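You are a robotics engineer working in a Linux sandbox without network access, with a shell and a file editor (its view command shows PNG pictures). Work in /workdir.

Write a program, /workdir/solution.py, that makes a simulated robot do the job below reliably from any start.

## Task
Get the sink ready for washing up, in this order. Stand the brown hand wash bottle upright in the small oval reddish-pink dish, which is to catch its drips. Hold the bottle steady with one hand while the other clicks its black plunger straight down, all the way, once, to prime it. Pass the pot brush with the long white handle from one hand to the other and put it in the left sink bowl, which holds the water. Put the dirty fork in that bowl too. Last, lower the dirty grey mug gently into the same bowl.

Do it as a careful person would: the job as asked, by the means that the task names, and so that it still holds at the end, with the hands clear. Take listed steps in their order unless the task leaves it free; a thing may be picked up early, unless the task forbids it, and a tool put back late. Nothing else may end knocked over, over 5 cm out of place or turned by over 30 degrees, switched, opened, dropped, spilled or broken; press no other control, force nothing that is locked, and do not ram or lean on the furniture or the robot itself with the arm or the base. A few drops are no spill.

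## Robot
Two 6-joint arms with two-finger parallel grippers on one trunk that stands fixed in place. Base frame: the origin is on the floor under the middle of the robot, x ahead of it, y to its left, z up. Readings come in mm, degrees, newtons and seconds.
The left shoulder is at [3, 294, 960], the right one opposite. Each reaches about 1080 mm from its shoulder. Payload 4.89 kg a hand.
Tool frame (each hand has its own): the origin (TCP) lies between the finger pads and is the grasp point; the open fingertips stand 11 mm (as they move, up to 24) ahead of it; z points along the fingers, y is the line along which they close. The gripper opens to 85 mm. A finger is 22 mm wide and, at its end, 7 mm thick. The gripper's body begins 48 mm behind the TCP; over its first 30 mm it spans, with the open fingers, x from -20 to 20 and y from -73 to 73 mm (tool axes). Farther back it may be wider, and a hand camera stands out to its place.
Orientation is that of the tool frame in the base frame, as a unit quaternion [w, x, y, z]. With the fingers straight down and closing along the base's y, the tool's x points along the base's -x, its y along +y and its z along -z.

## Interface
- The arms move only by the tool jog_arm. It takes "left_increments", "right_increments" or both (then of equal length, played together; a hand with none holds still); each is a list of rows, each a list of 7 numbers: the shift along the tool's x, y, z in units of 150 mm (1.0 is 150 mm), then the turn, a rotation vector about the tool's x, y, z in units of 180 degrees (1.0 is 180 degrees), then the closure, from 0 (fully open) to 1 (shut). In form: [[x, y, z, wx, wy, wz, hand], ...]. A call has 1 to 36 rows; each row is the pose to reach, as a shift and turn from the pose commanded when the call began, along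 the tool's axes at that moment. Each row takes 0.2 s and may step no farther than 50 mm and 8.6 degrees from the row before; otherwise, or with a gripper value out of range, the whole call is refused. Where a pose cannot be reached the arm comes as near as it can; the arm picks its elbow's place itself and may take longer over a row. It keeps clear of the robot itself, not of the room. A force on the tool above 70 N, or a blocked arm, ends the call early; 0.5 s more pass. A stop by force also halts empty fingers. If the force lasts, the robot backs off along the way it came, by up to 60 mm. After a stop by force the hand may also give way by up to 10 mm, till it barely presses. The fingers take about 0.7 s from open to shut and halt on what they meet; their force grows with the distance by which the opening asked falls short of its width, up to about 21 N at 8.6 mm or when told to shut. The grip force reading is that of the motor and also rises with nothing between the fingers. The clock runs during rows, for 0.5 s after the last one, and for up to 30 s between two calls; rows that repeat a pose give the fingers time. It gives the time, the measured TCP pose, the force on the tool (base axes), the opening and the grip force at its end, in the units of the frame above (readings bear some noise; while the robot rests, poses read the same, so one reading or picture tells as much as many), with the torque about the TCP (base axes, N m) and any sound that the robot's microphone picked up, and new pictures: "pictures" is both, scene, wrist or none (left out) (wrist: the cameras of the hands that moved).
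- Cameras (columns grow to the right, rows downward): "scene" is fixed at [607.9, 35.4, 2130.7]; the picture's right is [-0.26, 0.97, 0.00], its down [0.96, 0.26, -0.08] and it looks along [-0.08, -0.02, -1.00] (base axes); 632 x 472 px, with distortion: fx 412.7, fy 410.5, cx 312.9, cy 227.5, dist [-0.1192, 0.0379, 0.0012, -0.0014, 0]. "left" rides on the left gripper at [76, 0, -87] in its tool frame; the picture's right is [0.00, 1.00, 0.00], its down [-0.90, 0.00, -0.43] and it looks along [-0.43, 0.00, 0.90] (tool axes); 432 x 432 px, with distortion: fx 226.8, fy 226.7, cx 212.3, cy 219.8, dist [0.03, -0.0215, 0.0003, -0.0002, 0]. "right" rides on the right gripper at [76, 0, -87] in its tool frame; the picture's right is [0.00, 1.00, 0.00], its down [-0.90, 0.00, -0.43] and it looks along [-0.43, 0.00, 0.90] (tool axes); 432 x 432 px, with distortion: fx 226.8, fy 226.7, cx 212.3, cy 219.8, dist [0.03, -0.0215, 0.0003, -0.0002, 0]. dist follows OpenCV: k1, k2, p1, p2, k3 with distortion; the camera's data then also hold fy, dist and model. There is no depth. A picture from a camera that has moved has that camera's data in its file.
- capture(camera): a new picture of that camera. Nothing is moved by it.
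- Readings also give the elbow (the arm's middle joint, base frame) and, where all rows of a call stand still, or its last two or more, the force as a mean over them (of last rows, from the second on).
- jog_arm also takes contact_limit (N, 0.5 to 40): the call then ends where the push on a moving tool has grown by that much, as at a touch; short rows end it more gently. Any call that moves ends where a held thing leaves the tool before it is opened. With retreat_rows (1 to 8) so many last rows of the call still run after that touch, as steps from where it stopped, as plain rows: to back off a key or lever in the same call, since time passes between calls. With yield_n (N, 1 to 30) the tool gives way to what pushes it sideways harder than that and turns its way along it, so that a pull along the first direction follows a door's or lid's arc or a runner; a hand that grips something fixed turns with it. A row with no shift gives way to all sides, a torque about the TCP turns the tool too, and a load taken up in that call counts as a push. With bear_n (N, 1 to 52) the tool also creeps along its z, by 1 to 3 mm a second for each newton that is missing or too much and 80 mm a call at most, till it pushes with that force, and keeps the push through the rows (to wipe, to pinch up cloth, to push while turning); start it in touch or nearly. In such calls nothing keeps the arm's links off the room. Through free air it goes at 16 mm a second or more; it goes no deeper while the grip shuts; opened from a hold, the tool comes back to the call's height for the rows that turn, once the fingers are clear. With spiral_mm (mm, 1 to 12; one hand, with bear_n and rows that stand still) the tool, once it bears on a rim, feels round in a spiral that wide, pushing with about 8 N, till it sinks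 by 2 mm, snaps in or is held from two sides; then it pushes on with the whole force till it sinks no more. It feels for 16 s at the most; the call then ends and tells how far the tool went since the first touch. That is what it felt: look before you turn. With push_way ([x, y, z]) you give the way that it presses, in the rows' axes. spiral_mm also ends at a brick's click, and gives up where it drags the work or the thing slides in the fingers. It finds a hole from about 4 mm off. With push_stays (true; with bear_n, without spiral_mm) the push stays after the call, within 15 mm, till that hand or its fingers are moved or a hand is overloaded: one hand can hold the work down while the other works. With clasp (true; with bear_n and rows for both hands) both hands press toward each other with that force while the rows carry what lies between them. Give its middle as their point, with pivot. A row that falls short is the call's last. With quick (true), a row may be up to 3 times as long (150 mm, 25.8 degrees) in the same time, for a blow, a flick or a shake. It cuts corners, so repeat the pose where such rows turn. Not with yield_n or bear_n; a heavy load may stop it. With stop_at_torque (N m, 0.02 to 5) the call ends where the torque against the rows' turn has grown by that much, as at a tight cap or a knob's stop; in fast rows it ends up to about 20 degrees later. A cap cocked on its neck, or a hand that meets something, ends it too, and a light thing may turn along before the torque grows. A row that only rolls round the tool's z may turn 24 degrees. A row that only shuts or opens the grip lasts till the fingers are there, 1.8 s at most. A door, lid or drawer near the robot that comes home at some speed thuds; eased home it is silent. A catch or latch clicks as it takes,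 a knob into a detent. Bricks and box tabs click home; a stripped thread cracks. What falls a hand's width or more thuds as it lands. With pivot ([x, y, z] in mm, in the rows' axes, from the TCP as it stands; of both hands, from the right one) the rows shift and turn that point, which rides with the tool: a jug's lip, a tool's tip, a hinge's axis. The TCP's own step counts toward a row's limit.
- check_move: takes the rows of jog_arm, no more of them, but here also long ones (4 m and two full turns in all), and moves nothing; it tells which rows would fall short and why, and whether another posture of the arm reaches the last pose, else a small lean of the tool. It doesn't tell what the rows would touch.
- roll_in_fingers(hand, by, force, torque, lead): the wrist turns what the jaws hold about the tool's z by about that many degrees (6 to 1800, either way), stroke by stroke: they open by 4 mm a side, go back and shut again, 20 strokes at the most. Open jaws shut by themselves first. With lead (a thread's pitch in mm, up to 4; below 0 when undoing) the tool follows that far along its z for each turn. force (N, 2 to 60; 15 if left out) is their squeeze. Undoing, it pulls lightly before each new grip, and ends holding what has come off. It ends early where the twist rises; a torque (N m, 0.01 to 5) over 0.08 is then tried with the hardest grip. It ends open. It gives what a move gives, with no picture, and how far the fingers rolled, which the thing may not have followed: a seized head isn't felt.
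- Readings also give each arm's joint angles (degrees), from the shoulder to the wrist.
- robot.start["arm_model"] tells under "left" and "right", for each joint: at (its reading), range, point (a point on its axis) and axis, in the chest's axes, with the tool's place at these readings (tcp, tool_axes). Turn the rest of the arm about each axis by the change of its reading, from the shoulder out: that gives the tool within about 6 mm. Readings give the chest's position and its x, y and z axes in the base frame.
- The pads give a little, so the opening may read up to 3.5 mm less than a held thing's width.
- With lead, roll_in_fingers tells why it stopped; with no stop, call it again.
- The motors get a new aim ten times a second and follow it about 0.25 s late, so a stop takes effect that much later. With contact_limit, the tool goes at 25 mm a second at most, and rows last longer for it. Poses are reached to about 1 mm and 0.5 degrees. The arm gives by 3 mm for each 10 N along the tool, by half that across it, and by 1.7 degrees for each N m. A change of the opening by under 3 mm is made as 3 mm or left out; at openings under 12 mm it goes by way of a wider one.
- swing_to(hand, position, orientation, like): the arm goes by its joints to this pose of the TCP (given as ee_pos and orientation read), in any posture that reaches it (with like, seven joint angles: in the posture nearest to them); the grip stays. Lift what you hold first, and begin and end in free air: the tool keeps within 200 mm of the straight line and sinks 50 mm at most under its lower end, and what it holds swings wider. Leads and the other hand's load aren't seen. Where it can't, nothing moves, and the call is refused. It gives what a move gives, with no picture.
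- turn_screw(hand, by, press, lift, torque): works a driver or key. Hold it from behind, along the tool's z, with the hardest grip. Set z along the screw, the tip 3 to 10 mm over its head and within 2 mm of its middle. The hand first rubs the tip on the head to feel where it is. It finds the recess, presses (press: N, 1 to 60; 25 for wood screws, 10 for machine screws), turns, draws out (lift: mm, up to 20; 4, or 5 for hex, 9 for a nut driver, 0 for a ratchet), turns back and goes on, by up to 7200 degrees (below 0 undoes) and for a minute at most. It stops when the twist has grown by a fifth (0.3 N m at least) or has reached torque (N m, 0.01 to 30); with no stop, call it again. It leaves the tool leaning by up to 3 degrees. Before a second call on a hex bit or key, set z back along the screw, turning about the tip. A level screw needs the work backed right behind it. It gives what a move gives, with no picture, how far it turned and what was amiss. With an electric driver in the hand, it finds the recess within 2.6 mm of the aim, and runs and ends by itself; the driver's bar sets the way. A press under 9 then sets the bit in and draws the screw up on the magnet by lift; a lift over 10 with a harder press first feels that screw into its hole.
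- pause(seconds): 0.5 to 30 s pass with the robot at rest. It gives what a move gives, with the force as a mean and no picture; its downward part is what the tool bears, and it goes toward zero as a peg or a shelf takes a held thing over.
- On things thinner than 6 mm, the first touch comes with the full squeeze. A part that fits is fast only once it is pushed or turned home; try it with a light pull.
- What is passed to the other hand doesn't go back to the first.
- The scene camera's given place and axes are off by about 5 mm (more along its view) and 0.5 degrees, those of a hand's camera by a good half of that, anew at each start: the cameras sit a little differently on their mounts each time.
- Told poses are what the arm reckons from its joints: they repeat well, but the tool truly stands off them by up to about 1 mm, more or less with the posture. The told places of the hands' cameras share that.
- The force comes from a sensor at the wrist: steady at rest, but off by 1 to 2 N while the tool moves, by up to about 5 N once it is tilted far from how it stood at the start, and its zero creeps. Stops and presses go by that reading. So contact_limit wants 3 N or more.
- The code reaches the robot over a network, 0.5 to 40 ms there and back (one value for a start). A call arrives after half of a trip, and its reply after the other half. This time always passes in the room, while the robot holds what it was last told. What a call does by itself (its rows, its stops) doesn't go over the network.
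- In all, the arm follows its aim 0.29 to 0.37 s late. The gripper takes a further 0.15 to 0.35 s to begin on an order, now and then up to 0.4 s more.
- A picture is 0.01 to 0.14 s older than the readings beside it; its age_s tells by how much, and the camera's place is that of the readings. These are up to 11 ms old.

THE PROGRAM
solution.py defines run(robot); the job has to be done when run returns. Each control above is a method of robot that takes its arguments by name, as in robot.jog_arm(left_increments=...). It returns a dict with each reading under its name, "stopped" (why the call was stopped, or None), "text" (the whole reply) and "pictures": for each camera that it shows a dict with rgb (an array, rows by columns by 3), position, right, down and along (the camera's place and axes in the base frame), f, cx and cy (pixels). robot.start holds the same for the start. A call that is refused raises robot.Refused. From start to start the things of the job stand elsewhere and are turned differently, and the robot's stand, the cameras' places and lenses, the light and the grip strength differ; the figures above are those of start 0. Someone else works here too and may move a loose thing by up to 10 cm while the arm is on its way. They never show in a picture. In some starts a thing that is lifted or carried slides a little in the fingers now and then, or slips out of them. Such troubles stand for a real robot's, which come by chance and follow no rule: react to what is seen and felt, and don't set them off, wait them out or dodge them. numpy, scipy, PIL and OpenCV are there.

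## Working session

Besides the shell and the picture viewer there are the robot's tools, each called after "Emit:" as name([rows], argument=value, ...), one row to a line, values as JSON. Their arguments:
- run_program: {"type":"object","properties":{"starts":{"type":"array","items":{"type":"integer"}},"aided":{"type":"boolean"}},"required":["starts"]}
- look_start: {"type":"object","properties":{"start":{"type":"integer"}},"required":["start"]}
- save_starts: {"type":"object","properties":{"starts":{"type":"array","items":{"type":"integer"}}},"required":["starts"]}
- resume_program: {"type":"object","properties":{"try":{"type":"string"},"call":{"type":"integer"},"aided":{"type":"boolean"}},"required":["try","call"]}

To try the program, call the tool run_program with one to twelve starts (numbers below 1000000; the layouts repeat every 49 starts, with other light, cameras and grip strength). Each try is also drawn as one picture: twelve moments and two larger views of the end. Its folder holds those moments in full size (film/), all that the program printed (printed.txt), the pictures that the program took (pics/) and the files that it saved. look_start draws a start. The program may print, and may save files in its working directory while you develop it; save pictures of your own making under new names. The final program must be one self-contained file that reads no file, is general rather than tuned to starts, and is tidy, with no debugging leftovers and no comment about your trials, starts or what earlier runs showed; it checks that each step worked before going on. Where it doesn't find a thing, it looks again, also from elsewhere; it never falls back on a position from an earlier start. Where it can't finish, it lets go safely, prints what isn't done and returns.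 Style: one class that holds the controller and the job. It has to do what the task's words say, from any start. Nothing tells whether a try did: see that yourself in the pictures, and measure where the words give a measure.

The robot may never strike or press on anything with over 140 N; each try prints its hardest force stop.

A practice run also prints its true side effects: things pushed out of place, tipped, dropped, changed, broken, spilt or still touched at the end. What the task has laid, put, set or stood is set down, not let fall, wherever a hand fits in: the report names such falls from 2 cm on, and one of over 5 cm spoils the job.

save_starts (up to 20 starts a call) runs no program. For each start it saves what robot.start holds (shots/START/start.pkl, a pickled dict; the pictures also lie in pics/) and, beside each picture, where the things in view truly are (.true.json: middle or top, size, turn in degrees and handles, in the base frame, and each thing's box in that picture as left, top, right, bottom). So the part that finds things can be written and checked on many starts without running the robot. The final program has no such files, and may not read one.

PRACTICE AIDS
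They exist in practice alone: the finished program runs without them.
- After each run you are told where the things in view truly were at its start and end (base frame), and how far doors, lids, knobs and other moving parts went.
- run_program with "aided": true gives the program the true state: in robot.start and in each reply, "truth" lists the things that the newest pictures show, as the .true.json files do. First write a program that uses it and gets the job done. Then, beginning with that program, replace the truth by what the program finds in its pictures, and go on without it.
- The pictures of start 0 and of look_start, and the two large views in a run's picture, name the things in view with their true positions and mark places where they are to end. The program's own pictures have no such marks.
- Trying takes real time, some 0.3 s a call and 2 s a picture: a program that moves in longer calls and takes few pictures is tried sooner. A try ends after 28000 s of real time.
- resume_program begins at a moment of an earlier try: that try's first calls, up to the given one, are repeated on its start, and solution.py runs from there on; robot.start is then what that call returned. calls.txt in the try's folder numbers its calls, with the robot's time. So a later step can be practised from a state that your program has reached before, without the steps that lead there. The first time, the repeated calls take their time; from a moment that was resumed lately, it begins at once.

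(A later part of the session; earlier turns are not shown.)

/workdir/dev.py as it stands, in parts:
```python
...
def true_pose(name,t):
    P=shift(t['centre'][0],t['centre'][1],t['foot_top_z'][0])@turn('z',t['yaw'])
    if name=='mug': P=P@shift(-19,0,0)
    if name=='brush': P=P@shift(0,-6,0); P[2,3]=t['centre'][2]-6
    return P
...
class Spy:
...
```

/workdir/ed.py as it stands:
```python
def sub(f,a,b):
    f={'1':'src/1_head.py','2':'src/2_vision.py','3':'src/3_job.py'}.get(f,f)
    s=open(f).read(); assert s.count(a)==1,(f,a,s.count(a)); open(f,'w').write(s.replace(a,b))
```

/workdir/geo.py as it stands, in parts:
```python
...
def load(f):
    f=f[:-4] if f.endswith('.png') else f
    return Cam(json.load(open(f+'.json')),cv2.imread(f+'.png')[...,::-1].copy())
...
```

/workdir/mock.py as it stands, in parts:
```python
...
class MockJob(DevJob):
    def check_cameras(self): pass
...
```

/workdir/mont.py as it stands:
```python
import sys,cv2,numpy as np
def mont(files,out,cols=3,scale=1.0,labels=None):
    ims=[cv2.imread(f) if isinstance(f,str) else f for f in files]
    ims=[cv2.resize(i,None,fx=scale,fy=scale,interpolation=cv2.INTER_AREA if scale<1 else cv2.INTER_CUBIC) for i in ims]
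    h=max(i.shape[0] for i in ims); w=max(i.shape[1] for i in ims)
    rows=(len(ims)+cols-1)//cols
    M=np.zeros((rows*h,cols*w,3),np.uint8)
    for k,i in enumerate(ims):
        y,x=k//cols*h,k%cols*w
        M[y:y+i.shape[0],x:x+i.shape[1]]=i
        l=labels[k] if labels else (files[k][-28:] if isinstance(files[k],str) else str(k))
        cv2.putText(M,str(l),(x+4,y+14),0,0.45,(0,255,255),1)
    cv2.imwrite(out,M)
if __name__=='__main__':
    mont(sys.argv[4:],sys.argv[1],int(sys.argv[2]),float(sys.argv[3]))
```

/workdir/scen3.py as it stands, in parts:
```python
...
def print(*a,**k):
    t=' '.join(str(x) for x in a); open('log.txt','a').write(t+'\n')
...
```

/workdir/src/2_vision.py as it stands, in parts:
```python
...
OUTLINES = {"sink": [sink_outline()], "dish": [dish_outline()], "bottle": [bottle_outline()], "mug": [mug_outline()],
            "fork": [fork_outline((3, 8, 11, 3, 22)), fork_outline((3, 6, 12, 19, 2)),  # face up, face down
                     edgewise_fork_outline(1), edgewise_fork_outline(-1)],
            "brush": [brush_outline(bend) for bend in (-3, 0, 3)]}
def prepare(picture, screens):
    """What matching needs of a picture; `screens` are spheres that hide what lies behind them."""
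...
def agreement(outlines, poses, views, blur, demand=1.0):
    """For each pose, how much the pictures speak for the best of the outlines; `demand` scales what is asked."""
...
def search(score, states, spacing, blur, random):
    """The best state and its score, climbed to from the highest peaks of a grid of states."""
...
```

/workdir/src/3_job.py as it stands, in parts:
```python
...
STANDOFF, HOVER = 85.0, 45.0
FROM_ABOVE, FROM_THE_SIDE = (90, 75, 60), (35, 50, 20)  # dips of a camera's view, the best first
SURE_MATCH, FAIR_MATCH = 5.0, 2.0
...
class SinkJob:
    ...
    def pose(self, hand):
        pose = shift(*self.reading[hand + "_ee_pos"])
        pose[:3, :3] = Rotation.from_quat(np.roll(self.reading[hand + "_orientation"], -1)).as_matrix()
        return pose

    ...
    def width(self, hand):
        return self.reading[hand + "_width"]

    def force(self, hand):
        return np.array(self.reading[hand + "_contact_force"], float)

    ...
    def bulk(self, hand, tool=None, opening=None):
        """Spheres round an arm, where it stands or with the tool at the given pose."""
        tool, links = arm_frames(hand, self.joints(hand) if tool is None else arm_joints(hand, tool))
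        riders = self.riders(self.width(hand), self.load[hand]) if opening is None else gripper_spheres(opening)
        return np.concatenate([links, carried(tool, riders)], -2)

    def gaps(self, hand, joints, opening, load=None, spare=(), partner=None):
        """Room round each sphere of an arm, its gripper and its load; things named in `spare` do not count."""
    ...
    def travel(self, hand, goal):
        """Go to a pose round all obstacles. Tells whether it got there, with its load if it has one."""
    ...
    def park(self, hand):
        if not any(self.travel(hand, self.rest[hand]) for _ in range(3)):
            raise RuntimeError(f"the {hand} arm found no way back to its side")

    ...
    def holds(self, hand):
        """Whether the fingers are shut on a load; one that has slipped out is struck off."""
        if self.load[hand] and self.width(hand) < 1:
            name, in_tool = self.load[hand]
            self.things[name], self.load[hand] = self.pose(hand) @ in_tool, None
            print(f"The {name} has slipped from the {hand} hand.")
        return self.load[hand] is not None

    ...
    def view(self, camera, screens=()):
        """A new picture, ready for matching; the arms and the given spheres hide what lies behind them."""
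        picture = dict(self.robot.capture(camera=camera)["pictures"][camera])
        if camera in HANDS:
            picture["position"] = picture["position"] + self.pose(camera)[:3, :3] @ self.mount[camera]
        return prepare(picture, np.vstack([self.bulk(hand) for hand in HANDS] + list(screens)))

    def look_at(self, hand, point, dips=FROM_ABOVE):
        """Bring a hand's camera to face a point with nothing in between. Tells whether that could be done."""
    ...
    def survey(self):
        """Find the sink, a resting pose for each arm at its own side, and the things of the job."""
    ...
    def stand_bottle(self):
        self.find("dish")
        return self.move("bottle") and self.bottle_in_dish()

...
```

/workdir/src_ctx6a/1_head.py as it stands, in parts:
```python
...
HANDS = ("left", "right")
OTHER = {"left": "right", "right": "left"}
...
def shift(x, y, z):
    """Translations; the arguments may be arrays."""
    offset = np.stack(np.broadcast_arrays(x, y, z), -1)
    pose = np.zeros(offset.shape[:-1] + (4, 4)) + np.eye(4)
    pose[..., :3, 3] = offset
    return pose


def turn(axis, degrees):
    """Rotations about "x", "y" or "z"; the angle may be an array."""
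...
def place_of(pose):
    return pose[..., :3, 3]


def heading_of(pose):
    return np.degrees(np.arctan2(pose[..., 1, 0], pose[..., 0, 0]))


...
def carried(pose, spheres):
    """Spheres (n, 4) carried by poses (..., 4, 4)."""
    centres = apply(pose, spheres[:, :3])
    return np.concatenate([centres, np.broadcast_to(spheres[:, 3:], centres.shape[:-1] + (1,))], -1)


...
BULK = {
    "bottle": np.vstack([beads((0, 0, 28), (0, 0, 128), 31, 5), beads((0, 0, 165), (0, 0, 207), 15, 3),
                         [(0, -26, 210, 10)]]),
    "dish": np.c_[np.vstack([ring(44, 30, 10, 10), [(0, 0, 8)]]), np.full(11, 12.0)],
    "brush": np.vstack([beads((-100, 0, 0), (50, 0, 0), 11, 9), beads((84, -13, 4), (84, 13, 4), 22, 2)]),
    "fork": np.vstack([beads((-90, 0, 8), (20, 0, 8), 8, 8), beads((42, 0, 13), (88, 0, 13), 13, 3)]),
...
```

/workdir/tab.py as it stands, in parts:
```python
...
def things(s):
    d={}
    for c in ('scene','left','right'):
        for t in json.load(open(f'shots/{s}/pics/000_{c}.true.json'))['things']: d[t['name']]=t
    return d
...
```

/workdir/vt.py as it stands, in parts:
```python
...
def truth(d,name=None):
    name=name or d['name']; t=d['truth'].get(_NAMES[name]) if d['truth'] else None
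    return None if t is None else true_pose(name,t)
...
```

View /workdir/v/m.png

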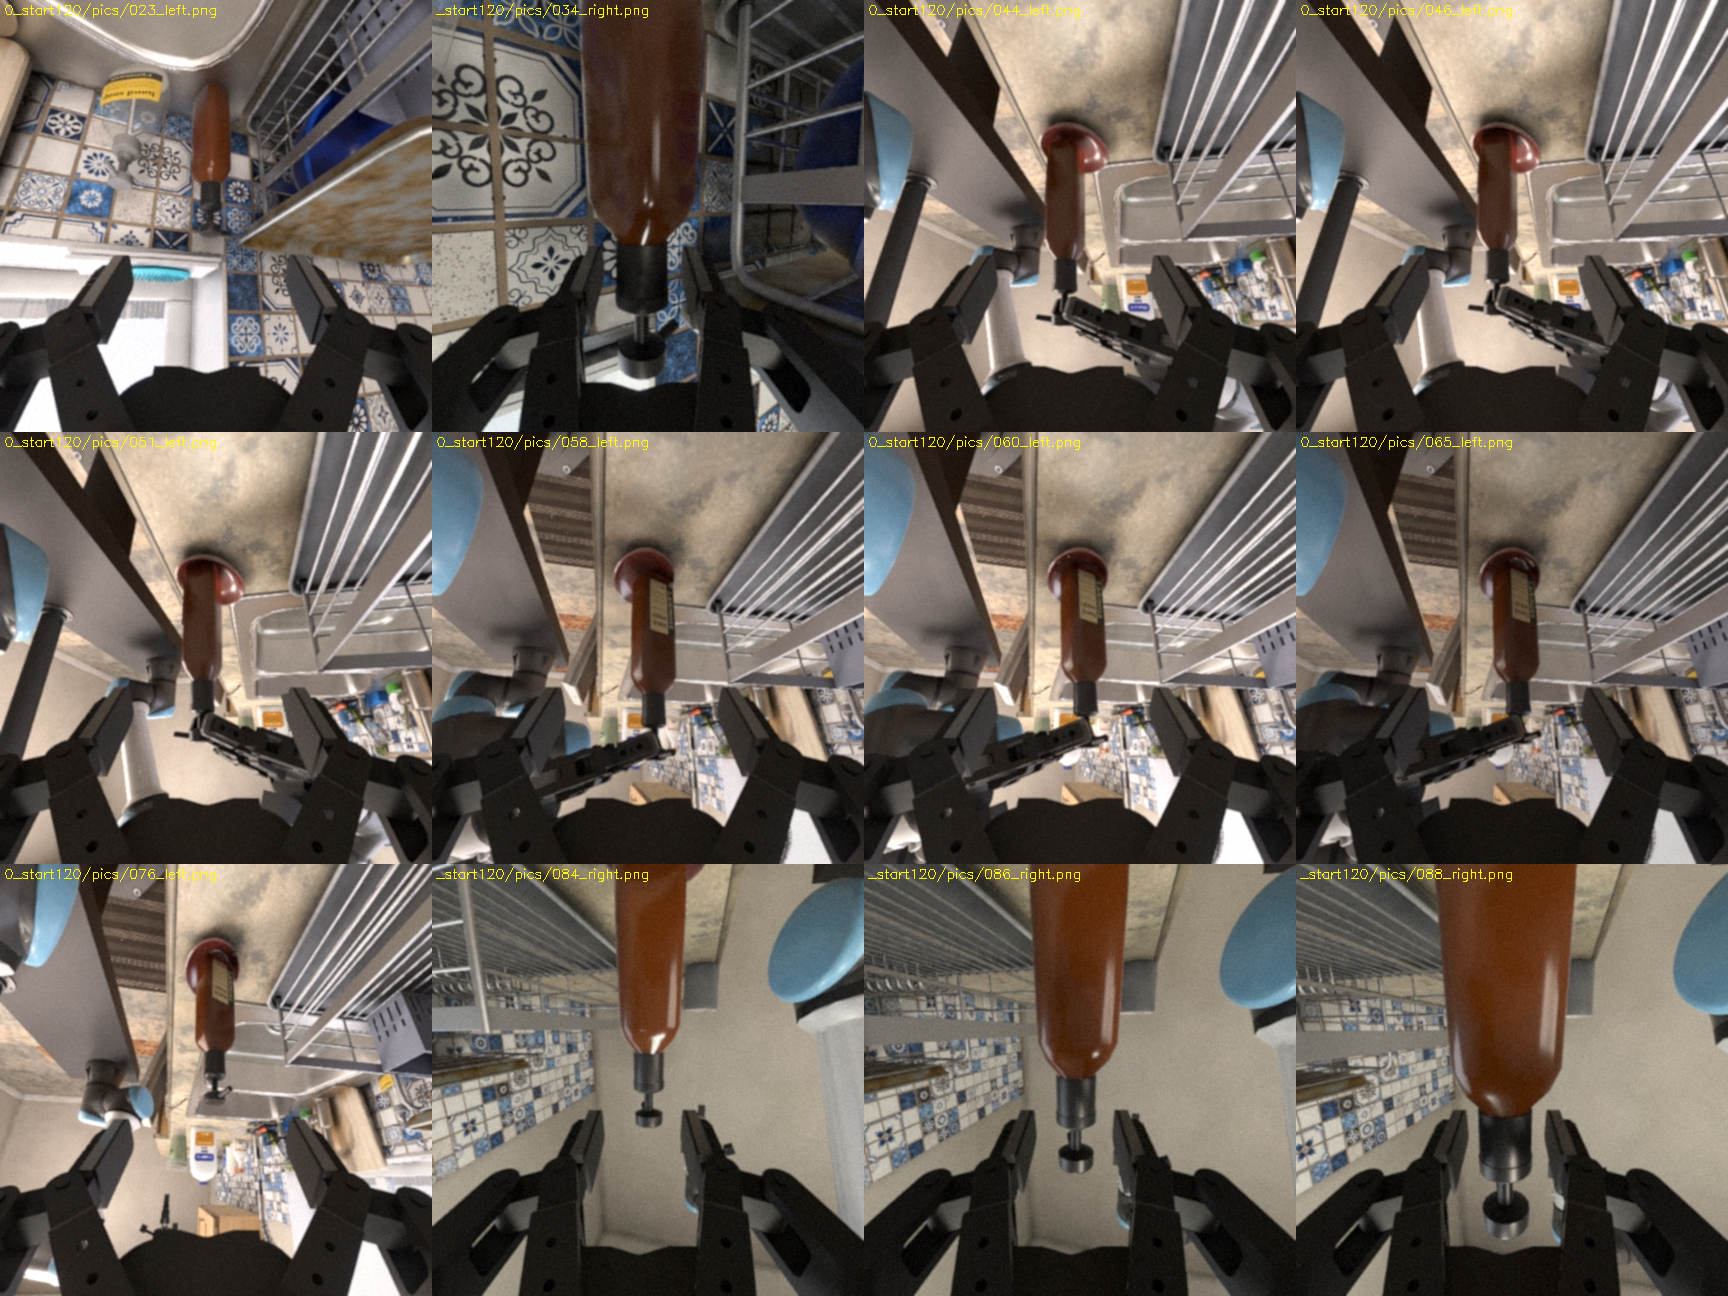

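```bash
cd /workdir && cat > bv.py <<'EOF'
import sys,glob,json,os,cv2,numpy as np
from mont import mont
# first picture of the watcher at the dish, for each try
run=sys.argv[1]; ims=[];labs=[]
for d in sorted(glob.glob(f'runs/{run}_start*')):
    calls=[l.split() for l in open(d+'/calls.txt')]
    pics=sorted(f for f in os.listdir(d+'/pics') if f.endswith('.png') and not f.startswith('000'))
    caps=[i for i,c in enumerate(calls) if c[-1]=='capture']
    # first capture preceded by >=5 jogs after call 15
    k=next(j for j in range(1,len(caps)) if caps[j]>15 and caps[j]-caps[j-1]>5)
    im=cv2.imread(d+'/pics/'+pics[k])[80:400,100:320]
    ims.append(im);labs.append(d[-3:]+' '+pics[k][:-4])
mont(ims,'v/m.png',6,1.3,labs)
EOF
python3 bv.py 030; cp v/m.png v/m030.png; python3 bv.py 023; cp v/m.png v/m023.png
```

```text
(no output)
```

View /workdir/v/m030.png

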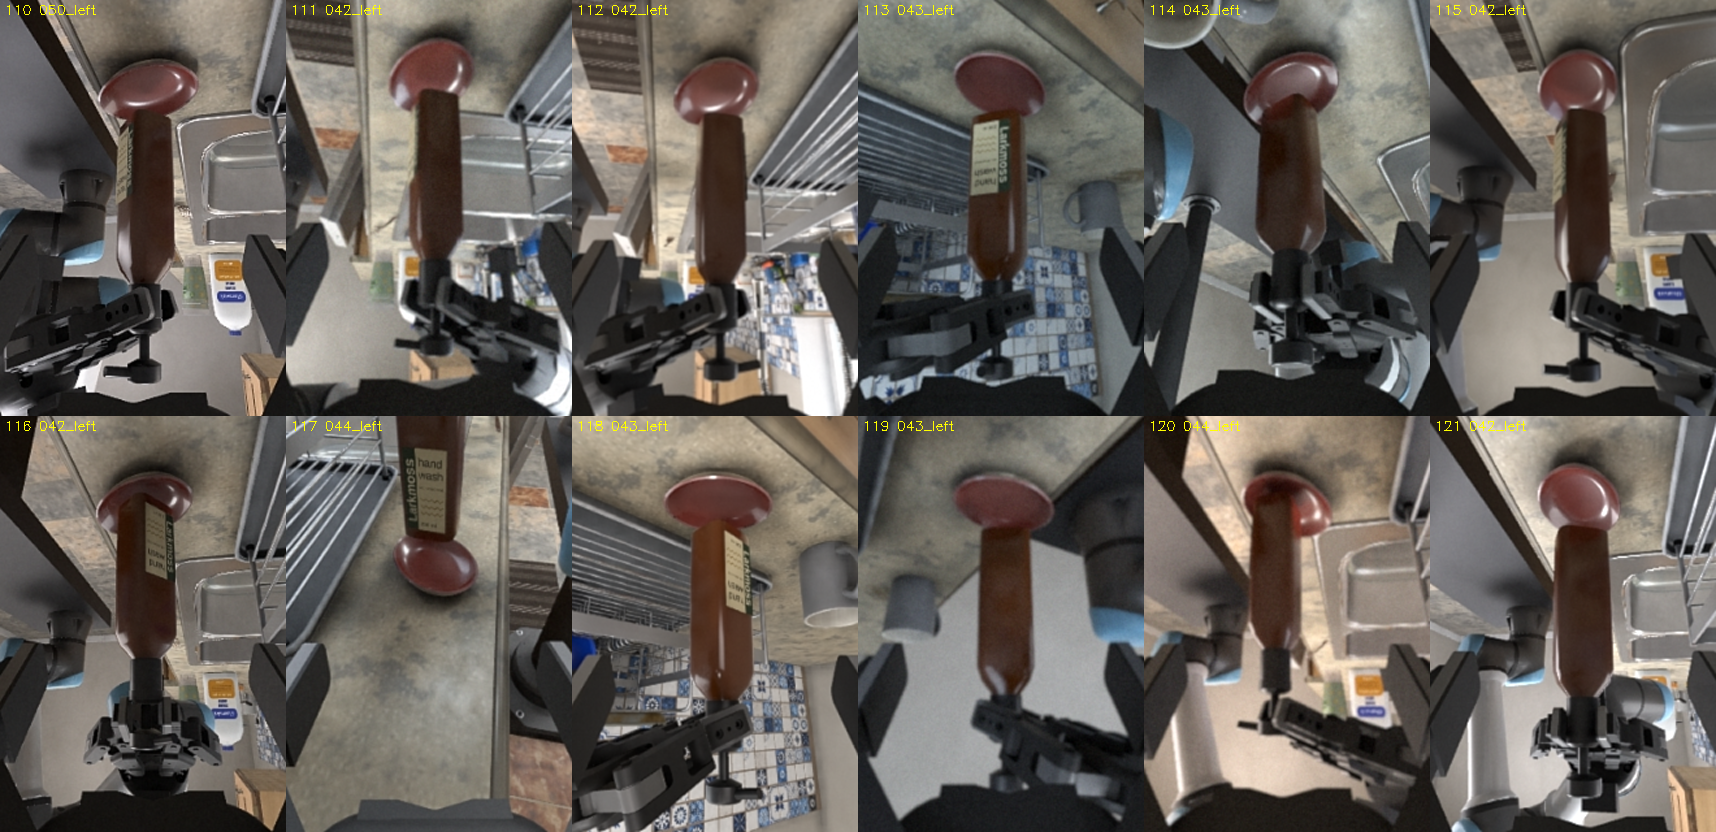

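View /workdir/v/m023.png

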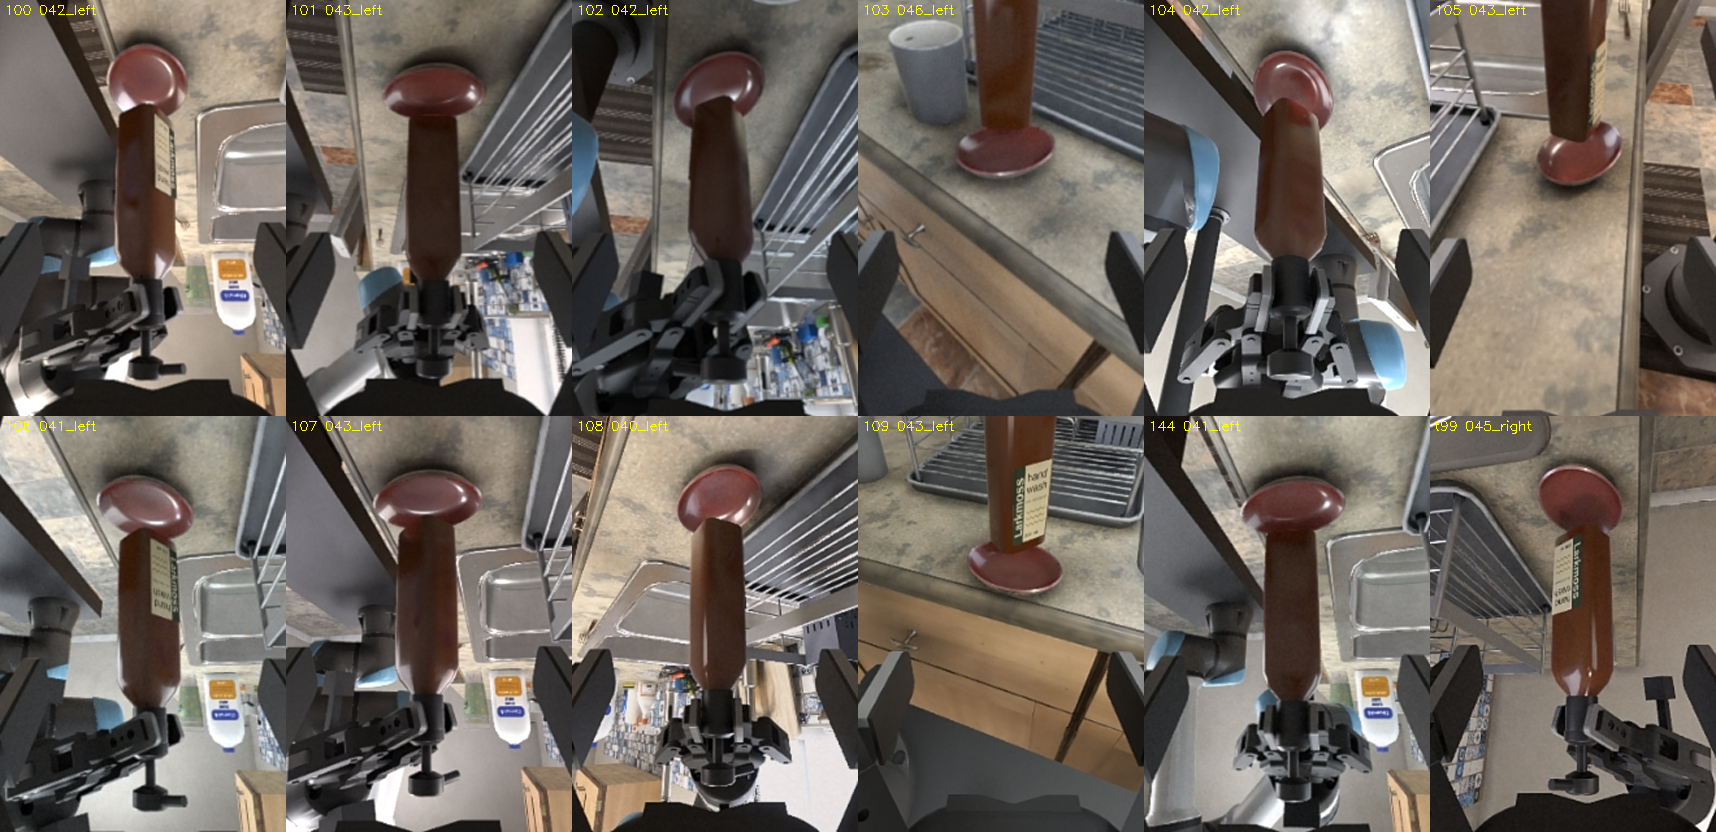

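```bash
cd /workdir && cp -r src src_ctx7a && cat > solution.py <<'EOF'
def run(robot):
    s = robot.start
    print({k: v for k, v in s.items() if k.startswith("right_")})
EOF
sed -n 28,62p runs/030_start116/calls.txt | tr '\n' ';'; echo;  sed -n 28,62p runs/030_start111/calls.txt | tr '\n' ';'
```

```text
28 68.2 s jog_arm;29 70.2 s jog_arm;30 78.2 s jog_arm;31 82.8 s jog_arm;32 82.8 s capture;33 84.4 s jog_arm;34 84.4 s capture;35 86.2 s jog_arm;36 87.0 s jog_arm;37 88.0 s jog_arm;38 88.1 s capture;39 89.8 s jog_arm;40 94.4 s jog_arm;41 97.0 s jog_arm;42 101.5 s jog_arm;43 101.6 s capture;44 103.3 s jog_arm;45 103.4 s capture;46 105.3 s jog_arm;47 106.4 s jog_arm;48 107.5 s jog_arm;49 107.5 s capture;50 109.5 s jog_arm;51 112.0 s jog_arm;52 118.4 s jog_arm;53 120.1 s jog_arm;54 120.2 s capture;55 120.6 s capture;56 122.4 s jog_arm;57 122.4 s capture;58 122.9 s capture;59 128.6 s jog_arm;60 135.7 s jog_arm;61 135.7 s capture;62 139.2 s jog_arm;
28 66.4 s jog_arm;29 68.3 s jog_arm;30 79.3 s jog_arm;31 83.2 s jog_arm;32 83.2 s capture;33 84.9 s jog_arm;34 84.9 s capture;35 86.8 s jog_arm;36 88.6 s jog_arm;37 89.6 s jog_arm;38 89.7 s capture;39 91.7 s jog_arm;40 95.6 s jog_arm;41 104.2 s jog_arm;42 108.1 s jog_arm;43 108.1 s capture;44 109.8 s jog_arm;45 109.8 s capture;46 111.5 s jog_arm;47 113.4 s jog_arm;48 114.5 s jog_arm;49 114.6 s capture;50 116.3 s jog_arm;51 118.7 s jog_arm;52 125.6 s jog_arm;53 127.2 s jog_arm;54 127.3 s capture;55 127.7 s capture;56 128.0 s capture;57 128.5 s capture;58 133.4 s jog_arm;59 139.7 s jog_arm;60 139.7 s capture;61 143.6 s jog_arm;62 143.6 s capture;
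```

Emit:
resume_program(try="030_start120", call=57, aided=true)

```text
start 120: the program ran to its end; ended at 147 s after 0 calls; force stops 0; side effects: none; picture: runs/031_start120/film.png
truly, at the start (base frame, mm): hand wash bottle middle [901.0, 83.0, 1007.0], turned 161.0 degrees; trinket dish middle [374.0, 193.0, 919.0], turned -58.0 degrees; black hand wash pump middle [902.0, 85.0, 1122.0], slid to -0.0 (shut 0.0, open 12.0); pot brush middle [639.0, -572.0, 770.0], turned 12.0 degrees; left sink bowl top [638.0, -95.0, 751.0], turned -90.0 degrees; dirty fork middle [345.0, -486.0, 921.0], turned -112.0 degrees; dirty mug middle [365.0, 597.0, 957.0], turned 10.0 degrees
truly, at the end (base frame, mm): hand wash bottle middle [380.0, 207.0, 1007.0], turned 157.0 degrees; trinket dish middle [376.0, 203.0, 919.0], turned -86.0 degrees; black hand wash pump middle [381.0, 209.0, 1122.0], slid to -0.0 (shut 0.0, open 12.0); pot brush middle [639.0, -572.0, 770.0], turned 12.0 degrees; left sink bowl top [638.0, -95.0, 751.0], turned -90.0 degrees; dirty fork middle [345.0, -486.0, 921.0], turned -112.0 degrees; dirty mug middle [365.0, 597.0, 957.0], turned 10.0 degrees; big plastic cup middle [376.0, -928.0, 1052.0], turned -45.0 degrees; big plastic cup middle [376.0, -928.0, 1032.0], turned -113.0 degrees; big plastic cup middle [376.0, -928.0, 1012.0], turned -90.0 degrees; cleaning vinegar jug middle [522.0, -941.0, 1067.0], turned -89.0 degrees; dish rack middle [705.0, 326.0, 1012.0], turned -90.0 degrees; pull-down spray head middle [680.0, -453.0, 1108.0], slid to -0.0 (shut 0.0, open 60.0); cutlery holder middle [714.0, 205.0, 995.0], turned -90.0 degrees
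truly, parts that move: black hand wash pump slides from 0 (shut) to 12 (open) mm: -0 at the start, -0 to 5 on the way, -0 at the end; pull-down spray head slides from 0 (shut) to 60 (open) mm: -0 at the start, -0 to -0 on the way, -0 at the end; utensil drawer slides from 0 (shut) to 400 (open) mm: 0 at the start, 0 to 0 on the way, 0 at the end; grey hand soap pump slides from 0 (shut) to 12 (open) mm: -0 at the start, -0 to -0 on the way, -0 at the end; tap spout turns from 0 (shut) to -75 (open) degrees: 0 at the start, 0 to 0 on the way, 0 at the end
{'right_ee_pos': [333.0, -639.8, 1283.1], 'right_orientation': [0.001, -0.004, 1.0, -0.002], 'right_contact_force': [0.5, -0.7, 0.5], 'right_moment': [0.1, 0.09, 0.02], 'right_width': 43.9, 'right_grip_force': 0.0, 'right_joint angles': [-61.4, -18.4, 0.0, 84.1, 65.9, 90.0, -61.8], 'right_elbow': [2.0, -298.9, 1363.0]}
```

```bash
cd /workdir && cp solution_v7.py solution.py && cat dev.py && cat build.sh && cat ed.py && cat scen3.py && cat mock.py
```

```text
# ======================= DEV OVERLAY =======================
import pickle as _pk, time as _tm, json as _js, sys as _sys
np.set_printoptions(precision=1, suppress=True, linewidth=200)
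_LOG=[]; _print=print
def print(*a,**k):
    t=' '.join(str(x) for x in a); _LOG.append(t)
    if MOCK: _print(t)
    else:
        open('log.txt','a').write(t+'\n')
        if t.startswith(('Stopped','Not done','calls','SUM')): _print(t[:260])
_NAMES={'bottle':'hand wash bottle','dish':'trinket dish','brush':'pot brush','fork':'dirty fork','mug':'dirty mug'}
def _things(rep):
    t=rep.get('truth')
    if t is None: return {}
    return {x['name']:x for x in (t['things'] if isinstance(t,dict) else t)}
def true_pose(name,t):
    P=shift(t['centre'][0],t['centre'][1],t['foot_top_z'][0])@turn('z',t['yaw'])
    if name=='mug': P=P@shift(-19,0,0)
    if name=='brush': P=P@shift(0,-6,0); P[2,3]=t['centre'][2]-6
    return P
def tilt_of(pose): return np.degrees(np.arccos(np.clip(pose[..., 2, 2], -1, 1)))
def _p(P): return f"{place_of(P)} yaw {heading_of(P):.0f} tilt {tilt_of(P):.0f}"
class Spy:
    def __init__(s,r): s.r=r; s.start=r.start; s.Refused=r.Refused; s.n=0; s.truth=_things(r.start); s.job=None; s.t0=_tm.time()
    def __getattr__(s,k):
        f=getattr(s.r,k)
        def g(**kw):
            rep=f(**kw); s.n+=1
            s.fresh=_things(rep); s.truth.update(s.fresh)
            if k=='capture': s.pic=rep['pictures'][kw['camera']]
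            if k=='jog_arm':
                for h in HANDS:
                    if h+'_increments' in kw:
                        rows=kw[h+'_increments']; o={a:b for a,b in kw.items() if 'incr' not in a}
                        fr=_sys._getframe(1); st=[]
                        while fr and len(st)<5 and fr.f_code.co_name!='run': st.append(fr.f_code.co_name); fr=fr.f_back
                        snd=[x for x in rep['text'].split('\n') if 'sound' in x.lower() or 'heard' in x.lower()]
                        print(f"#{s.n} t{rep['t']:.1f} {h[0].upper()} {'<'.join(st[1:])} n{len(rows)} {o or ''} p{np.array(rep[h+'_ee_pos'])} F{np.array(rep[h+'_contact_force'])} M{np.round(rep[h+'_moment'],2).tolist()} w{rep[h+'_width']} g{rep[h+'_grip_force']} {rep['stopped'] or ''} {snd or ''}")
            return rep
        return g
class DevJob(SinkJob):
    def play(self,hand,poses,**o):
        ok=super().play(hand,poses,**o)
        d,a=apart(self.pose(hand),poses[-1])
        if ok and (d>3 or a>1.5): print(f'   off by {d:.1f} mm {a:.1f} deg q',self.joints(hand),'want',arm_joints(hand,poses[-1]))
        if not ok and 'contact_limit' not in o: 
            print('SUM !!! NOT OK',self.robot.n,hand,round(d),round(a),self.reading['stopped']); print(self.reading['text'])
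            if not MOCK: _pk.dump((hand,poses,self.pose(hand)),open(f'notok_{self.robot.n}.pkl','wb'))
        return ok
    def route(self,hand,goal,margin):
        t=_tm.process_time(); w=super().route(hand,goal,margin); t=_tm.process_time()-t
        if w is None or t>4: print(f'   route {hand} margin {margin} {"FAILED" if w is None else "ok"} {t:.1f}s')
        return w
    def best_grip(self,name,hands,onward):
        t=_tm.process_time(); h,hold=super().best_grip(name,hands,onward)
        if h:
            T=self.things[name]@hold; g=self.gaps(h,arm_joints(h,T),GRIP_OPENING[name],None,(name,'dish'),self.rest_bulk(OTHER[h])); print(f'   {"book" if _sys._getframe(1).f_code.co_name=="book_mug_berth" else "grip"} {name} {h} gaps {g[:22].min():.0f} {g[22:30].min():.0f} {g[30:].min():.0f} z{T[:3,2]*100} x{T[:3,0]*100} q{arm_joints(h,T)} {_tm.process_time()-t:.1f}s')
        return h,hold
    def best_berth(self,hand,load,berths,shunned=()):
        T,c=super().best_berth(hand,load,berths,shunned)
        if _sys._getframe(1).f_code.co_name=='put_down' and np.isfinite(c):
            B=np.linalg.inv(self.sink)@T@load[1]; q=arm_joints(hand,T); g=self.gaps(hand,q,GRIP_OPENING[load[0]],None,('dish',))
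            rel=wrap(heading_of(T@load[1])-heading_of(self.things['dish']),180) if load[0]=='bottle' else heading_of(B)
            b=carried(T@load[1],BULK[load[0]]); o=np.vstack([carried(P,BULK[n]) for n,P in self.things.items()])*(1,1,0,1); sep=np.min(sphere_distance(b[:,:3]*(1,1,0),o)-b[:,3])
            print(('SUM again' if shunned else '')+f'   berth {load[0]} {hand} K{place_of(B).round()} yaw {rel:.0f} tilt {tilt_of(B):.0f} cost {c:.1f} sep {sep:.0f} armgap {g[:22].min():.0f} q{q.round()}')
        return T,c
    def label(self,tag,name,cam,pic,extra=None):
        if MOCK: return
        _pk.dump(dict(pic=pic,truth=self.robot.fresh,all=dict(self.robot.truth),sink=self.sink,cam=cam,name=name,things=dict(self.things),load=dict(self.load),mount=dict(self.mount),
                      tools={h:self.pose(h) for h in HANDS},width={h:self.width(h) for h in HANDS},extra=extra),open(f'lab_{self.robot.n:03d}_{tag}_{name}_{cam}.pkl','wb'))
    def find_sink(self):
        super().find_sink(); b=self.robot.truth.get('left sink bowl')
        print('   sink',flat(self.sink),b and b['top'],'mount',self.mount)
    def spot(self,name,hand,around=None):
        before=self.things.get(name); keep=dict(self.things); t0=_tm.process_time(); r=super().spot(name,hand,around); now=self.things; self.things=keep
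        self.label('spot' if around is None else 'find',name,hand,self.robot.pic,(_FOUND[0],_FOUND[1],around)); self.things=now
        t=self.robot.fresh.get(_NAMES[name]); P=_FOUND[0]; msg=f'#{self.robot.n} spot {name} {hand} {"ok" if r else "NO"} match {_FOUND[1]:.1f} {_tm.process_time()-t0:.1f}s'
        if P is not None: msg+=f' K{flat(np.linalg.inv(self.sink)@P)}'
        big=not r
        if r and before is not None:
            d,a=apart(before,self.things[name]); msg+=f' moved {d:.1f} {a:.0f}'; big=d>15 and bowl_inset(self.last_place(name),'left')<0
        if t and P is not None:
            E=np.linalg.inv(true_pose(name,t))@P; msg+=f' err {place_of(E)} {heading_of(E):.0f} tilt {t["tilt"]}'; big|=r and length(place_of(E)[:2])>12
        print(('SUM ' if big else '')+msg)
        return r
    def holds(self,hand):
        name=self.load[hand] and self.load[hand][0]; r=super().holds(hand)
        if name and not r: print('SUM lost',name,'call',self.robot.n,'w',self.width(hand),'at',_p(np.linalg.inv(self.sink)@self.things[name]))
        return r
    def lower(self,hand,goal,*a):
        r=super().lower(hand,goal,*a); print(('' if r else 'SUM')+f'   lowered {r} {place_of(self.pose(hand)-goal)}'); return r
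    def prime_pump(self):
        r=super().prime_pump()
        if not r: print('SUM prime failed',self.robot.n)
        return r
_FOUND=[None,0]; _locate=locate
def locate(*a,**k):
    _FOUND[:]=_locate(*a,**k); return tuple(_FOUND)
MOCK=False
def run(robot):
    job=DevJob(Spy(robot)); job.run()
    print('calls',job.robot.n,'t',job.reading['t'],'real',round(_tm.time()-job.robot.t0),'cpu',round(_tm.process_time()))
#!/bin/sh
cd /workdir
cat src/1_head.py src/2_vision.py src/3_job.py > solution.py
[ "$1" = dev ] && cat dev.py >> solution.py
python3 -c "import ast;ast.parse(open('solution.py').read())" && wc -l solution.py
def sub(f,a,b):
    f={'1':'src/1_head.py','2':'src/2_vision.py','3':'src/3_job.py'}.get(f,f)
    s=open(f).read(); assert s.count(a)==1,(f,a,s.count(a)); open(f,'w').write(s.replace(a,b))


# ======================= BOWL DROP SCENARIO (dev only) =======================
class DropJob(DevJob):
    def drop(self):
        self.find('fork'); hand,hold=self.best_grip('fork',HANDS,self.berth_cost('fork'))
        if not self.lift('fork',hand,hold): return False
        for _ in range(8):
            x,y=self.dice.uniform(-130,60),self.dice.uniform(-130,110)
            K=np.linalg.inv(self.sink)@self.pose(hand)
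            goal=self.sink@shift(x,y,self.dice.uniform(900,990))@turn('z',self.dice.uniform(-60,60))@shift(*-place_of(K))@K
            if np.isfinite(self.strain(hand,goal[None],10.,self.load[hand])[0]) and self.travel(hand,goal): break
            if not self.load[hand]: return True
        step=self.dice.uniform(-10,10,3)*(1,1,0.3); self.opening[hand]=25.
        self.play(hand,shift(*np.outer(np.arange(1,4),step).T)@self.pose(hand)); self.opening[hand]=0.
        self.play(hand,self.pose(hand)[None].repeat(2,0)); self.holds(hand); return True
    def step(self,f,tag):
        self.failures=0; n=self.robot.n
        try:
            while not f():
                self.failures+=1
                if self.failures>4: raise RuntimeError('too many')
            t=self.robot.truth.get('dirty fork',{})
            print('RES',tag,'ok after',self.failures,'calls',self.robot.n-n); return True
        except RuntimeError as e: print('RES',tag,'FAIL',e); self.let_go(); return False
    def spot(self,name,hand,around=None):
        r=super().spot(name,hand,around); t=self.robot.fresh.get('dirty fork')
        if name=='fork' and t and self.fresh_drop: print('RES landed',flat(np.linalg.inv(self.sink)@true_pose('fork',t)).round(),'tilt',t['tilt'],'match',round(_FOUND[1],1)); self.fresh_drop=False
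        return r
    fresh_drop=False
    def run(self):
        self.dice=np.random.default_rng(int(self.robot.start['pictures']['left']['rgb'].sum()))
        self.survey(); self.step(self.move_brush,'brush')
        for i in range(4):
            try: self.fresh_drop=self.drop()
            except RuntimeError as e: print('RES drop FAIL',e); self.let_go(); break
            if not self.step(lambda: self.put_in_bowl('fork'),'fork'): break
        self.step(lambda: self.put_in_bowl('mug'),'mug')
        for h in HANDS: self.park(h)
def print(*a,**k):
    t=' '.join(str(x) for x in a); open('log.txt','a').write(t+'\n')
def run(robot):
    job=DropJob(Spy(robot)); job.run()
import os; os.environ['OMP_NUM_THREADS']=os.environ['OPENBLAS_NUM_THREADS']='1'
import sys,pickle,time,io,contextlib,copy
exec(open('src/1_head.py').read()+open('src/2_vision.py').read()+open('src/3_job.py').read()+open('dev.py').read())
from tab import things
MOCK=True
class Refused(Exception): pass
class Mock:
    Refused=Refused
    def __init__(s,n):
        s.start=pickle.load(open(f'shots/{n}/start.pkl','rb')); s.tr=copy.deepcopy(things(n)); s.start['truth']=list(s.tr.values()); s.rep=dict(s.start); s.t=0
        s.T={h:SinkJob.pose(type('x',(),{'reading':s.start}),h) for h in HANDS}; s.mingap=(99,None)
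    def jog_arm(s,**kw):
        rep=dict(s.rep); rep['stopped']=None; rep['text']=''; rep['truth']=None
        fr=sys._getframe(1); st=[]
        while fr: st.append(fr.f_code.co_name); fr=fr.f_back
        for h in HANDS:
            rows=kw.get(h+'_increments')
            if rows is None: continue
            rows=np.array(rows); assert 1<=len(rows)<=36 and np.isfinite(rows).all()
            P=shift(*(rows[:,:3]*150).T); P[:,:3,:3]=Rotation.from_rotvec(rows[:,3:6]*np.pi).as_matrix(); P=s.T[h]@P
            A=np.concatenate([[s.T[h]],P]); d,a=apart(A[:-1],A[1:])
            if d.max()>50 or a.max()>8.6: raise Refused(f'step {d.max()} {a.max()} {st}')
            q=arm_joints(h,A); 
            if not np.isfinite(q).all() or np.abs(np.diff(q,axis=0)).max()>30: print('!!! JUMP',np.abs(np.diff(q,axis=0)).max(0),st[:7])
            T=P[-1]
            if 'contact_limit' in kw and 'lower' in st:
                nm,inn=s.job.load[h]; z={'bottle':914,'brush':700 if (T@inn)[2,3]<900 else 924}.get(nm,750); dz=z-(T@inn)[2,3]
                if dz>0: T=shift(0,0,dz)@T; rep['stopped']='touch'
            if 'bear_n' in kw: T=shift(0,0,-17)@T
            rep[h+'_contact_force']=[0,0,26*('bear_n' in kw)]
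            s.T[h]=T; s.t+=0.5+(0.2*len(rows) if 'contact_limit' not in kw else max(0.2*len(rows),d.sum()/25))
            rep[h+'_ee_pos']=list(T[:3,3]); rep[h+'_orientation']=list(np.roll(Rotation.from_matrix(T[:3,:3]).as_quat(),1))
            rep[h+'_joint angles']=list(np.insert(arm_joints(h,T),2,0))
            w=85*(1-rows[-1,6])
            if w<1:
                w=rep[h+'_width'] if rep[h+'_width']<27 else 0
                if ('grasp' in st or 'take_over' in st) and 'set_fingers' in st:
                    f=sys._getframe(1)
                    while 'name' not in f.f_locals and f.f_code.co_name!='take_over': f=f.f_back
                    w={'bottle':25,'brush':14,'fork':7,'mug':3}[f.f_locals.get('name','brush')]
            rep[h+'_width']=w
        rep['t']=s.t; s.rep=rep; return rep
class MockJob(DevJob):
    def check_cameras(self): pass
    def find_sink(self):
        b=self.robot.truth['left sink bowl']['top']; self.sink=shift(b[0],b[1],0.)
    def spot(self,name,hand,around=None):
        self.robot.n+=1
        if name not in self.things: self.things[name]=true_pose(name,self.robot.truth[_NAMES[name]])
        return True
def one(n,verbose=False):
    m=Mock(n); j=MockJob(Spy(m)); m.job=j; t=time.process_time()
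    if verbose: j.run(); return
    buf=io.StringIO()
    with contextlib.redirect_stdout(buf):
        try: j.run()
        except Exception as e:
            import traceback; print('Stopped: EXC',traceback.format_exc()[-600:])
    L=buf.getvalue().split('\n')
    _print(n,f'sim {m.t:.0f}s calls {j.robot.n} cpu {time.process_time()-t:.0f}',' '.join(l.split()[1][0]+l.split()[2][0].upper() for l in L if l.startswith('   grip')),'sep',[l.split('sep ')[1].split()[0] for l in L if 'berth' in l and 'sep' in l][1:],[l.strip() for l in L if 'Stopped' in l or 'Not done' in l or 'FAILED' in l or '!!!' in l or 'SUM' in l],flush=True)
    open(f'v/mock{n}.txt','w').write(buf.getvalue())
if __name__=='__main__':
    if len(sys.argv)==2: one(int(sys.argv[1]),True)
    else:
        import multiprocessing as mp
        with mp.Pool(2) as p: list(p.imap_unordered(one,range(int(sys.argv[1]),int(sys.argv[2])) if sys.argv[1]!='l' else map(int,sys.argv[2:])))
```

```bash
cd /workdir && cat > e5.py <<'EOF'
from ed import sub
sub('2','''def locate_sink(views, random, last=None):''','''def locate_slid(name, views, pose, random):
    """How far a held thing hangs below the pose that it is thought to have, and how well it matches there."""
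    def score(states, blur):
        x, y, drop, twist = states.T
        value = agreement(OUTLINES[name], pose @ shift(x, y, -drop) @ turn("z", twist), views, blur)
        return value - (x / 4) ** 2 - (y / 4) ** 2 - (twist / 20) ** 2

    state, value = search(score, np.outer(np.arange(-6.0, 60, 2), (0, 0, 1, 0)), (2, 2, 2, 10), 2.5, random)
    return state[2], value


def locate_sink(views, random, last=None):''')
sub('3','''STANDOFF, HOVER = 85.0, 45.0
''','''STANDOFF, HOVER = 85.0, 45.0
SAG = 30.0  # more room under the bottle, which can slide a long way down in the fingers before they lose it
''')
sub('3','''        start, load = self.pose(hand), self.load[hand]
        if load:
''','''        start, load = self.pose(hand), self.load[hand]
        hangs = [load, ("bottle", load[1] @ shift(0, 0, -SAG))] if load and load[0] == "bottle" else [load]
        if load:
''')
sub('3','''            gaps = self.gaps(hand, np.nan_to_num(joints), self.width(hand), load)
            inland''','''            gaps = np.hstack([self.gaps(hand, np.nan_to_num(joints), self.width(hand), hang) for hang in hangs])
            inland''')
sub('3','''        return prepare(picture, np.vstack([self.bulk(hand) for hand in HANDS] + list(screens)))''',
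'''        return prepare(picture, np.vstack([*(self.bulk(hand, opening=self.width(hand)) for hand in HANDS), *screens]))''')
sub('3','''        hiding = [carried(self.things["bottle"], BULK["bottle"])] if name == "dish" and "bottle" in self.things else []
''','''        poses = {load[0]: self.pose(holder) @ load[1] for holder, load in self.load.items() if load} | self.things
        hiding = [carried(poses["bottle"], BULK["bottle"])] if name == "dish" and "bottle" in poses else []
''')
sub('3','''    def search_for(self, name):''','''    def spot_slide(self, hand, cameras):
        """Look how far the load has slid down in the fingers since it was last seen, and take that into account."""
        name, in_tool = self.load[hand]
        views = [self.view(camera) for camera in cameras]
        drop, match = locate_slid(name, views, self.pose(hand) @ in_tool, self.random)
        drop *= match > SURE_MATCH
        self.load[hand] = name, in_tool @ shift(0, 0, -drop)
        return drop

    def search_for(self, name):''')
sub('3','''        name, shunned, leeway = self.load[hand][0], [], 9.0
''','''        name, shunned, leeway = self.load[hand][0], [], 9.0
        hover = HOVER + SAG * (name == "bottle")
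''')
sub('3','''            if self.travel(hand, shift(0, 0, HOVER) @ goal):
                rests = self.lower(hand, goal, name == "bottle" and not aside)
''','''            if self.travel(hand, shift(0, 0, hover) @ goal):
                watched = name == "bottle" and not aside and self.watch_dish(OTHER[hand])
                if name == "bottle" and self.holds(hand):
                    goal = shift(0, 0, self.spot_slide(hand, HANDS if watched else [hand])) @ goal
                rests = self.holds(hand) and self.lower(hand, goal, watched)
''')
sub('3','''max(HOVER - height, 15)''','''max(hover - height, 15)''')
sub('3','''    def lower(self, hand, goal, into_dish):
        """Lower the load toward its berth. Tells whether it has come to rest. The other hand watches the dish."""''',
'''    def watch_dish(self, hand):
        return self.look_at(hand, place_of(self.things["dish"]) + [0, 0, 50], FROM_THE_SIDE)

    def lower(self, hand, goal, watched):
        """Lower the load toward its berth. Tells whether it has come to rest. The other hand may watch the dish."""''')
sub('3','''        watched = into_dish and self.look_at(OTHER[hand], place_of(self.things["dish"]) + [0, 0, 50], FROM_THE_SIDE)
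''','')
EOF
python3 e5.py && python3 --version && grep -n "def put_down" -A 55 src/3_job.py
```

```text
Python 3.13.15
475:    def put_down(self, hand, aside=False):
476-        """Carry the load to a berth and let go of it there. Tells whether it did; if not, the load has slipped out.
477-
478-        A load that comes to rest too high may stand on something, and is taken to another berth. If it rests
479-        just as high there, it has slid down in the fingers.
480-        """
481-        name, shunned, leeway = self.load[hand][0], [], 9.0
482-        hover = HOVER + SAG * (name == "bottle")
483-        while self.holds(hand):
484-            self.park(OTHER[hand])
485-            goal, _ = self.best_berth(hand, self.load[hand], self.berths(name, aside), shunned)
486-            if goal is None or len(shunned) == TRIES:
487-                raise RuntimeError(f"there is no place within reach for the {name}")
488-            if self.travel(hand, shift(0, 0, hover) @ goal):
489-                watched = name == "bottle" and not aside and self.watch_dish(OTHER[hand])
490-                if name == "bottle" and self.holds(hand):
491-                    goal = shift(0, 0, self.spot_slide(hand, HANDS if watched else [hand])) @ goal
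492-                rests = self.holds(hand) and self.lower(hand, goal, watched)
493-                height = place_of(self.pose(hand) - goal)[2]
494-                if rests and height < leeway:
495-                    self.release(hand)
496-                    return True
497-                leeway = height + 4 if rests else leeway
498-                self.line(hand, shift(0, 0, max(hover - height, 15)) @ self.pose(hand), 8)
499-            shunned.append(goal)
500-        return False
501-
502-    def watch_dish(self, hand):
503-        return self.look_at(hand, place_of(self.things["dish"]) + [0, 0, 50], FROM_THE_SIDE)
504-
505-    def lower(self, hand, goal, watched):
506-        """Lower the load toward its berth. Tells whether it has come to rest. The other hand may watch the dish."""
507-        def dish_offset():
508-            if not (watched and self.spot("dish", OTHER[hand])):
509-                return np.zeros(3)
510-            return place_of(self.things["dish"] - self.pose(hand) @ self.load[hand][1]) * (1, 1, 0)
511-
512-        for height in (HOVER - 10, 20)[:1 + watched]:
513-            offset = dish_offset()
514-            if length(offset) > 20:
515-                return False
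516-            goal = shift(*offset) @ goal
517-            self.line(hand, shift(0, 0, height) @ goal, 5)
518-        afloat = self.load[hand][0] == "brush" and place_of(goal)[2] < COUNTER
519-        for _ in range(2):
520-            self.feel(hand, shift(0, 0, 0 if afloat else -12) @ goal, pace=3)
521-            if not self.holds(hand):
522-                return False
523-            if place_of(self.pose(hand) - goal)[2] < 4:
524-                break
525-        return length(dish_offset()) < 15
526-
527-    def release(self, hand):
528-        name, in_tool = self.load[hand]
529-        self.things[name], self.load[hand] = self.pose(hand) @ in_tool, None
530-        self.set_fingers(hand, GRIP_OPENING[name])
```

```bash
cd /workdir && cat > scen4.py <<'EOF'


# ======================= BOTTLE HELD TOO HIGH SCENARIO (dev only) =======================
class HighJob(DevJob):
    d=0.
    def grasp(self,name,hand,hold):
        d,self.d=(self.d,0.) if name=='bottle' else (0.,self.d)
        ok=super().grasp(name,hand,shift(0,0,d)@hold)
        if ok: self.load[hand]=name,self.load[hand][1]@shift(0,0,d); print('RES held high by',d,'w',self.width(hand),'hold z',hold[:3,2].round(2),'x',hold[:3,0].round(2))
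        else: self.d=d
        return ok
    def spot_slide(self,hand,cameras):
        name,in_tool=self.load[hand]; P=self.pose(hand)@in_tool; V={}; pics={}
        for c in cameras: V[c]=self.view(c); pics[c]=self.robot.pic
        t=self.robot.truth['hand wash bottle']; E=np.linalg.inv(P)@true_pose('bottle',t)
        _pk.dump(dict(V=V,P=P,t=t,hand=hand,pics=pics),open(f'slide_{self.robot.n:03d}.pkl','wb'))
        est={k:np.round(locate_slid(name,v,P,self.random),1) for k,v in (('own',[V[hand]]),('other',[V[c] for c in V if c!=hand]),('both',list(V.values()))) if v}
        print('RES slide true',place_of(E),round(heading_of(E)),'tilt',t['tilt'],est,'F',self.force(hand))
        return super().spot_slide(hand,cameras)
    def lower(self,hand,goal,*a):
        r=super().lower(hand,goal,*a); print('RES lowered',r,place_of(self.pose(hand)-goal),'F',self.force(hand)); return r
    def run(self):
        b=self.robot.start['pictures']['left']['rgb'].sum()
        self.survey(); self.d=[0.,12.,20.,38.,42.,38.][int(b)%6]
        for i in range(3):
            ok=self.stand_bottle(); print('RES stand',ok)
            if ok: break
        for h in HANDS: self.park(h)
def print(*a,**k):
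    t=' '.join(str(x) for x in a); open('log.txt','a').write(t+'\n')
    if t.startswith('RES'): _print(t[:300])
def run(robot):
    job=HighJob(Spy(robot)); job.run()
EOF
python3 - <<'EOF'
from ed import sub
sub('mock.py',"    def check_cameras(self): pass\n","    def check_cameras(self): pass\n    def spot_slide(self,hand,cameras): return 0.\n")
EOF
./build.sh dev && cat scen4.py >> solution.py && time python3 mock.py l 0 1 10 46
```

```text
1530 solution.py
0 sim 282s calls 135 cpu 49 bR bR bR fR mL sep ['193', '20', '29'] []
1 sim 294s calls 136 cpu 54 bL bR bR fL mL sep ['186', '22', '59'] ['route left margin 30 FAILED 4.8s', 'route left margin 30 FAILED 2.9s']
10 sim 342s calls 156 cpu 51 bR bL bR bL fR mR sep ['60', '170', '31', '56'] ['route right margin 30 FAILED 4.1s', 'route right margin 30 FAILED 3.7s']
46 sim 283s calls 136 cpu 52 bR bR bR fR mL sep ['272', '22', '27'] []
real	1m48.115s
user	3m24.813s
sys	0m2.356s
```

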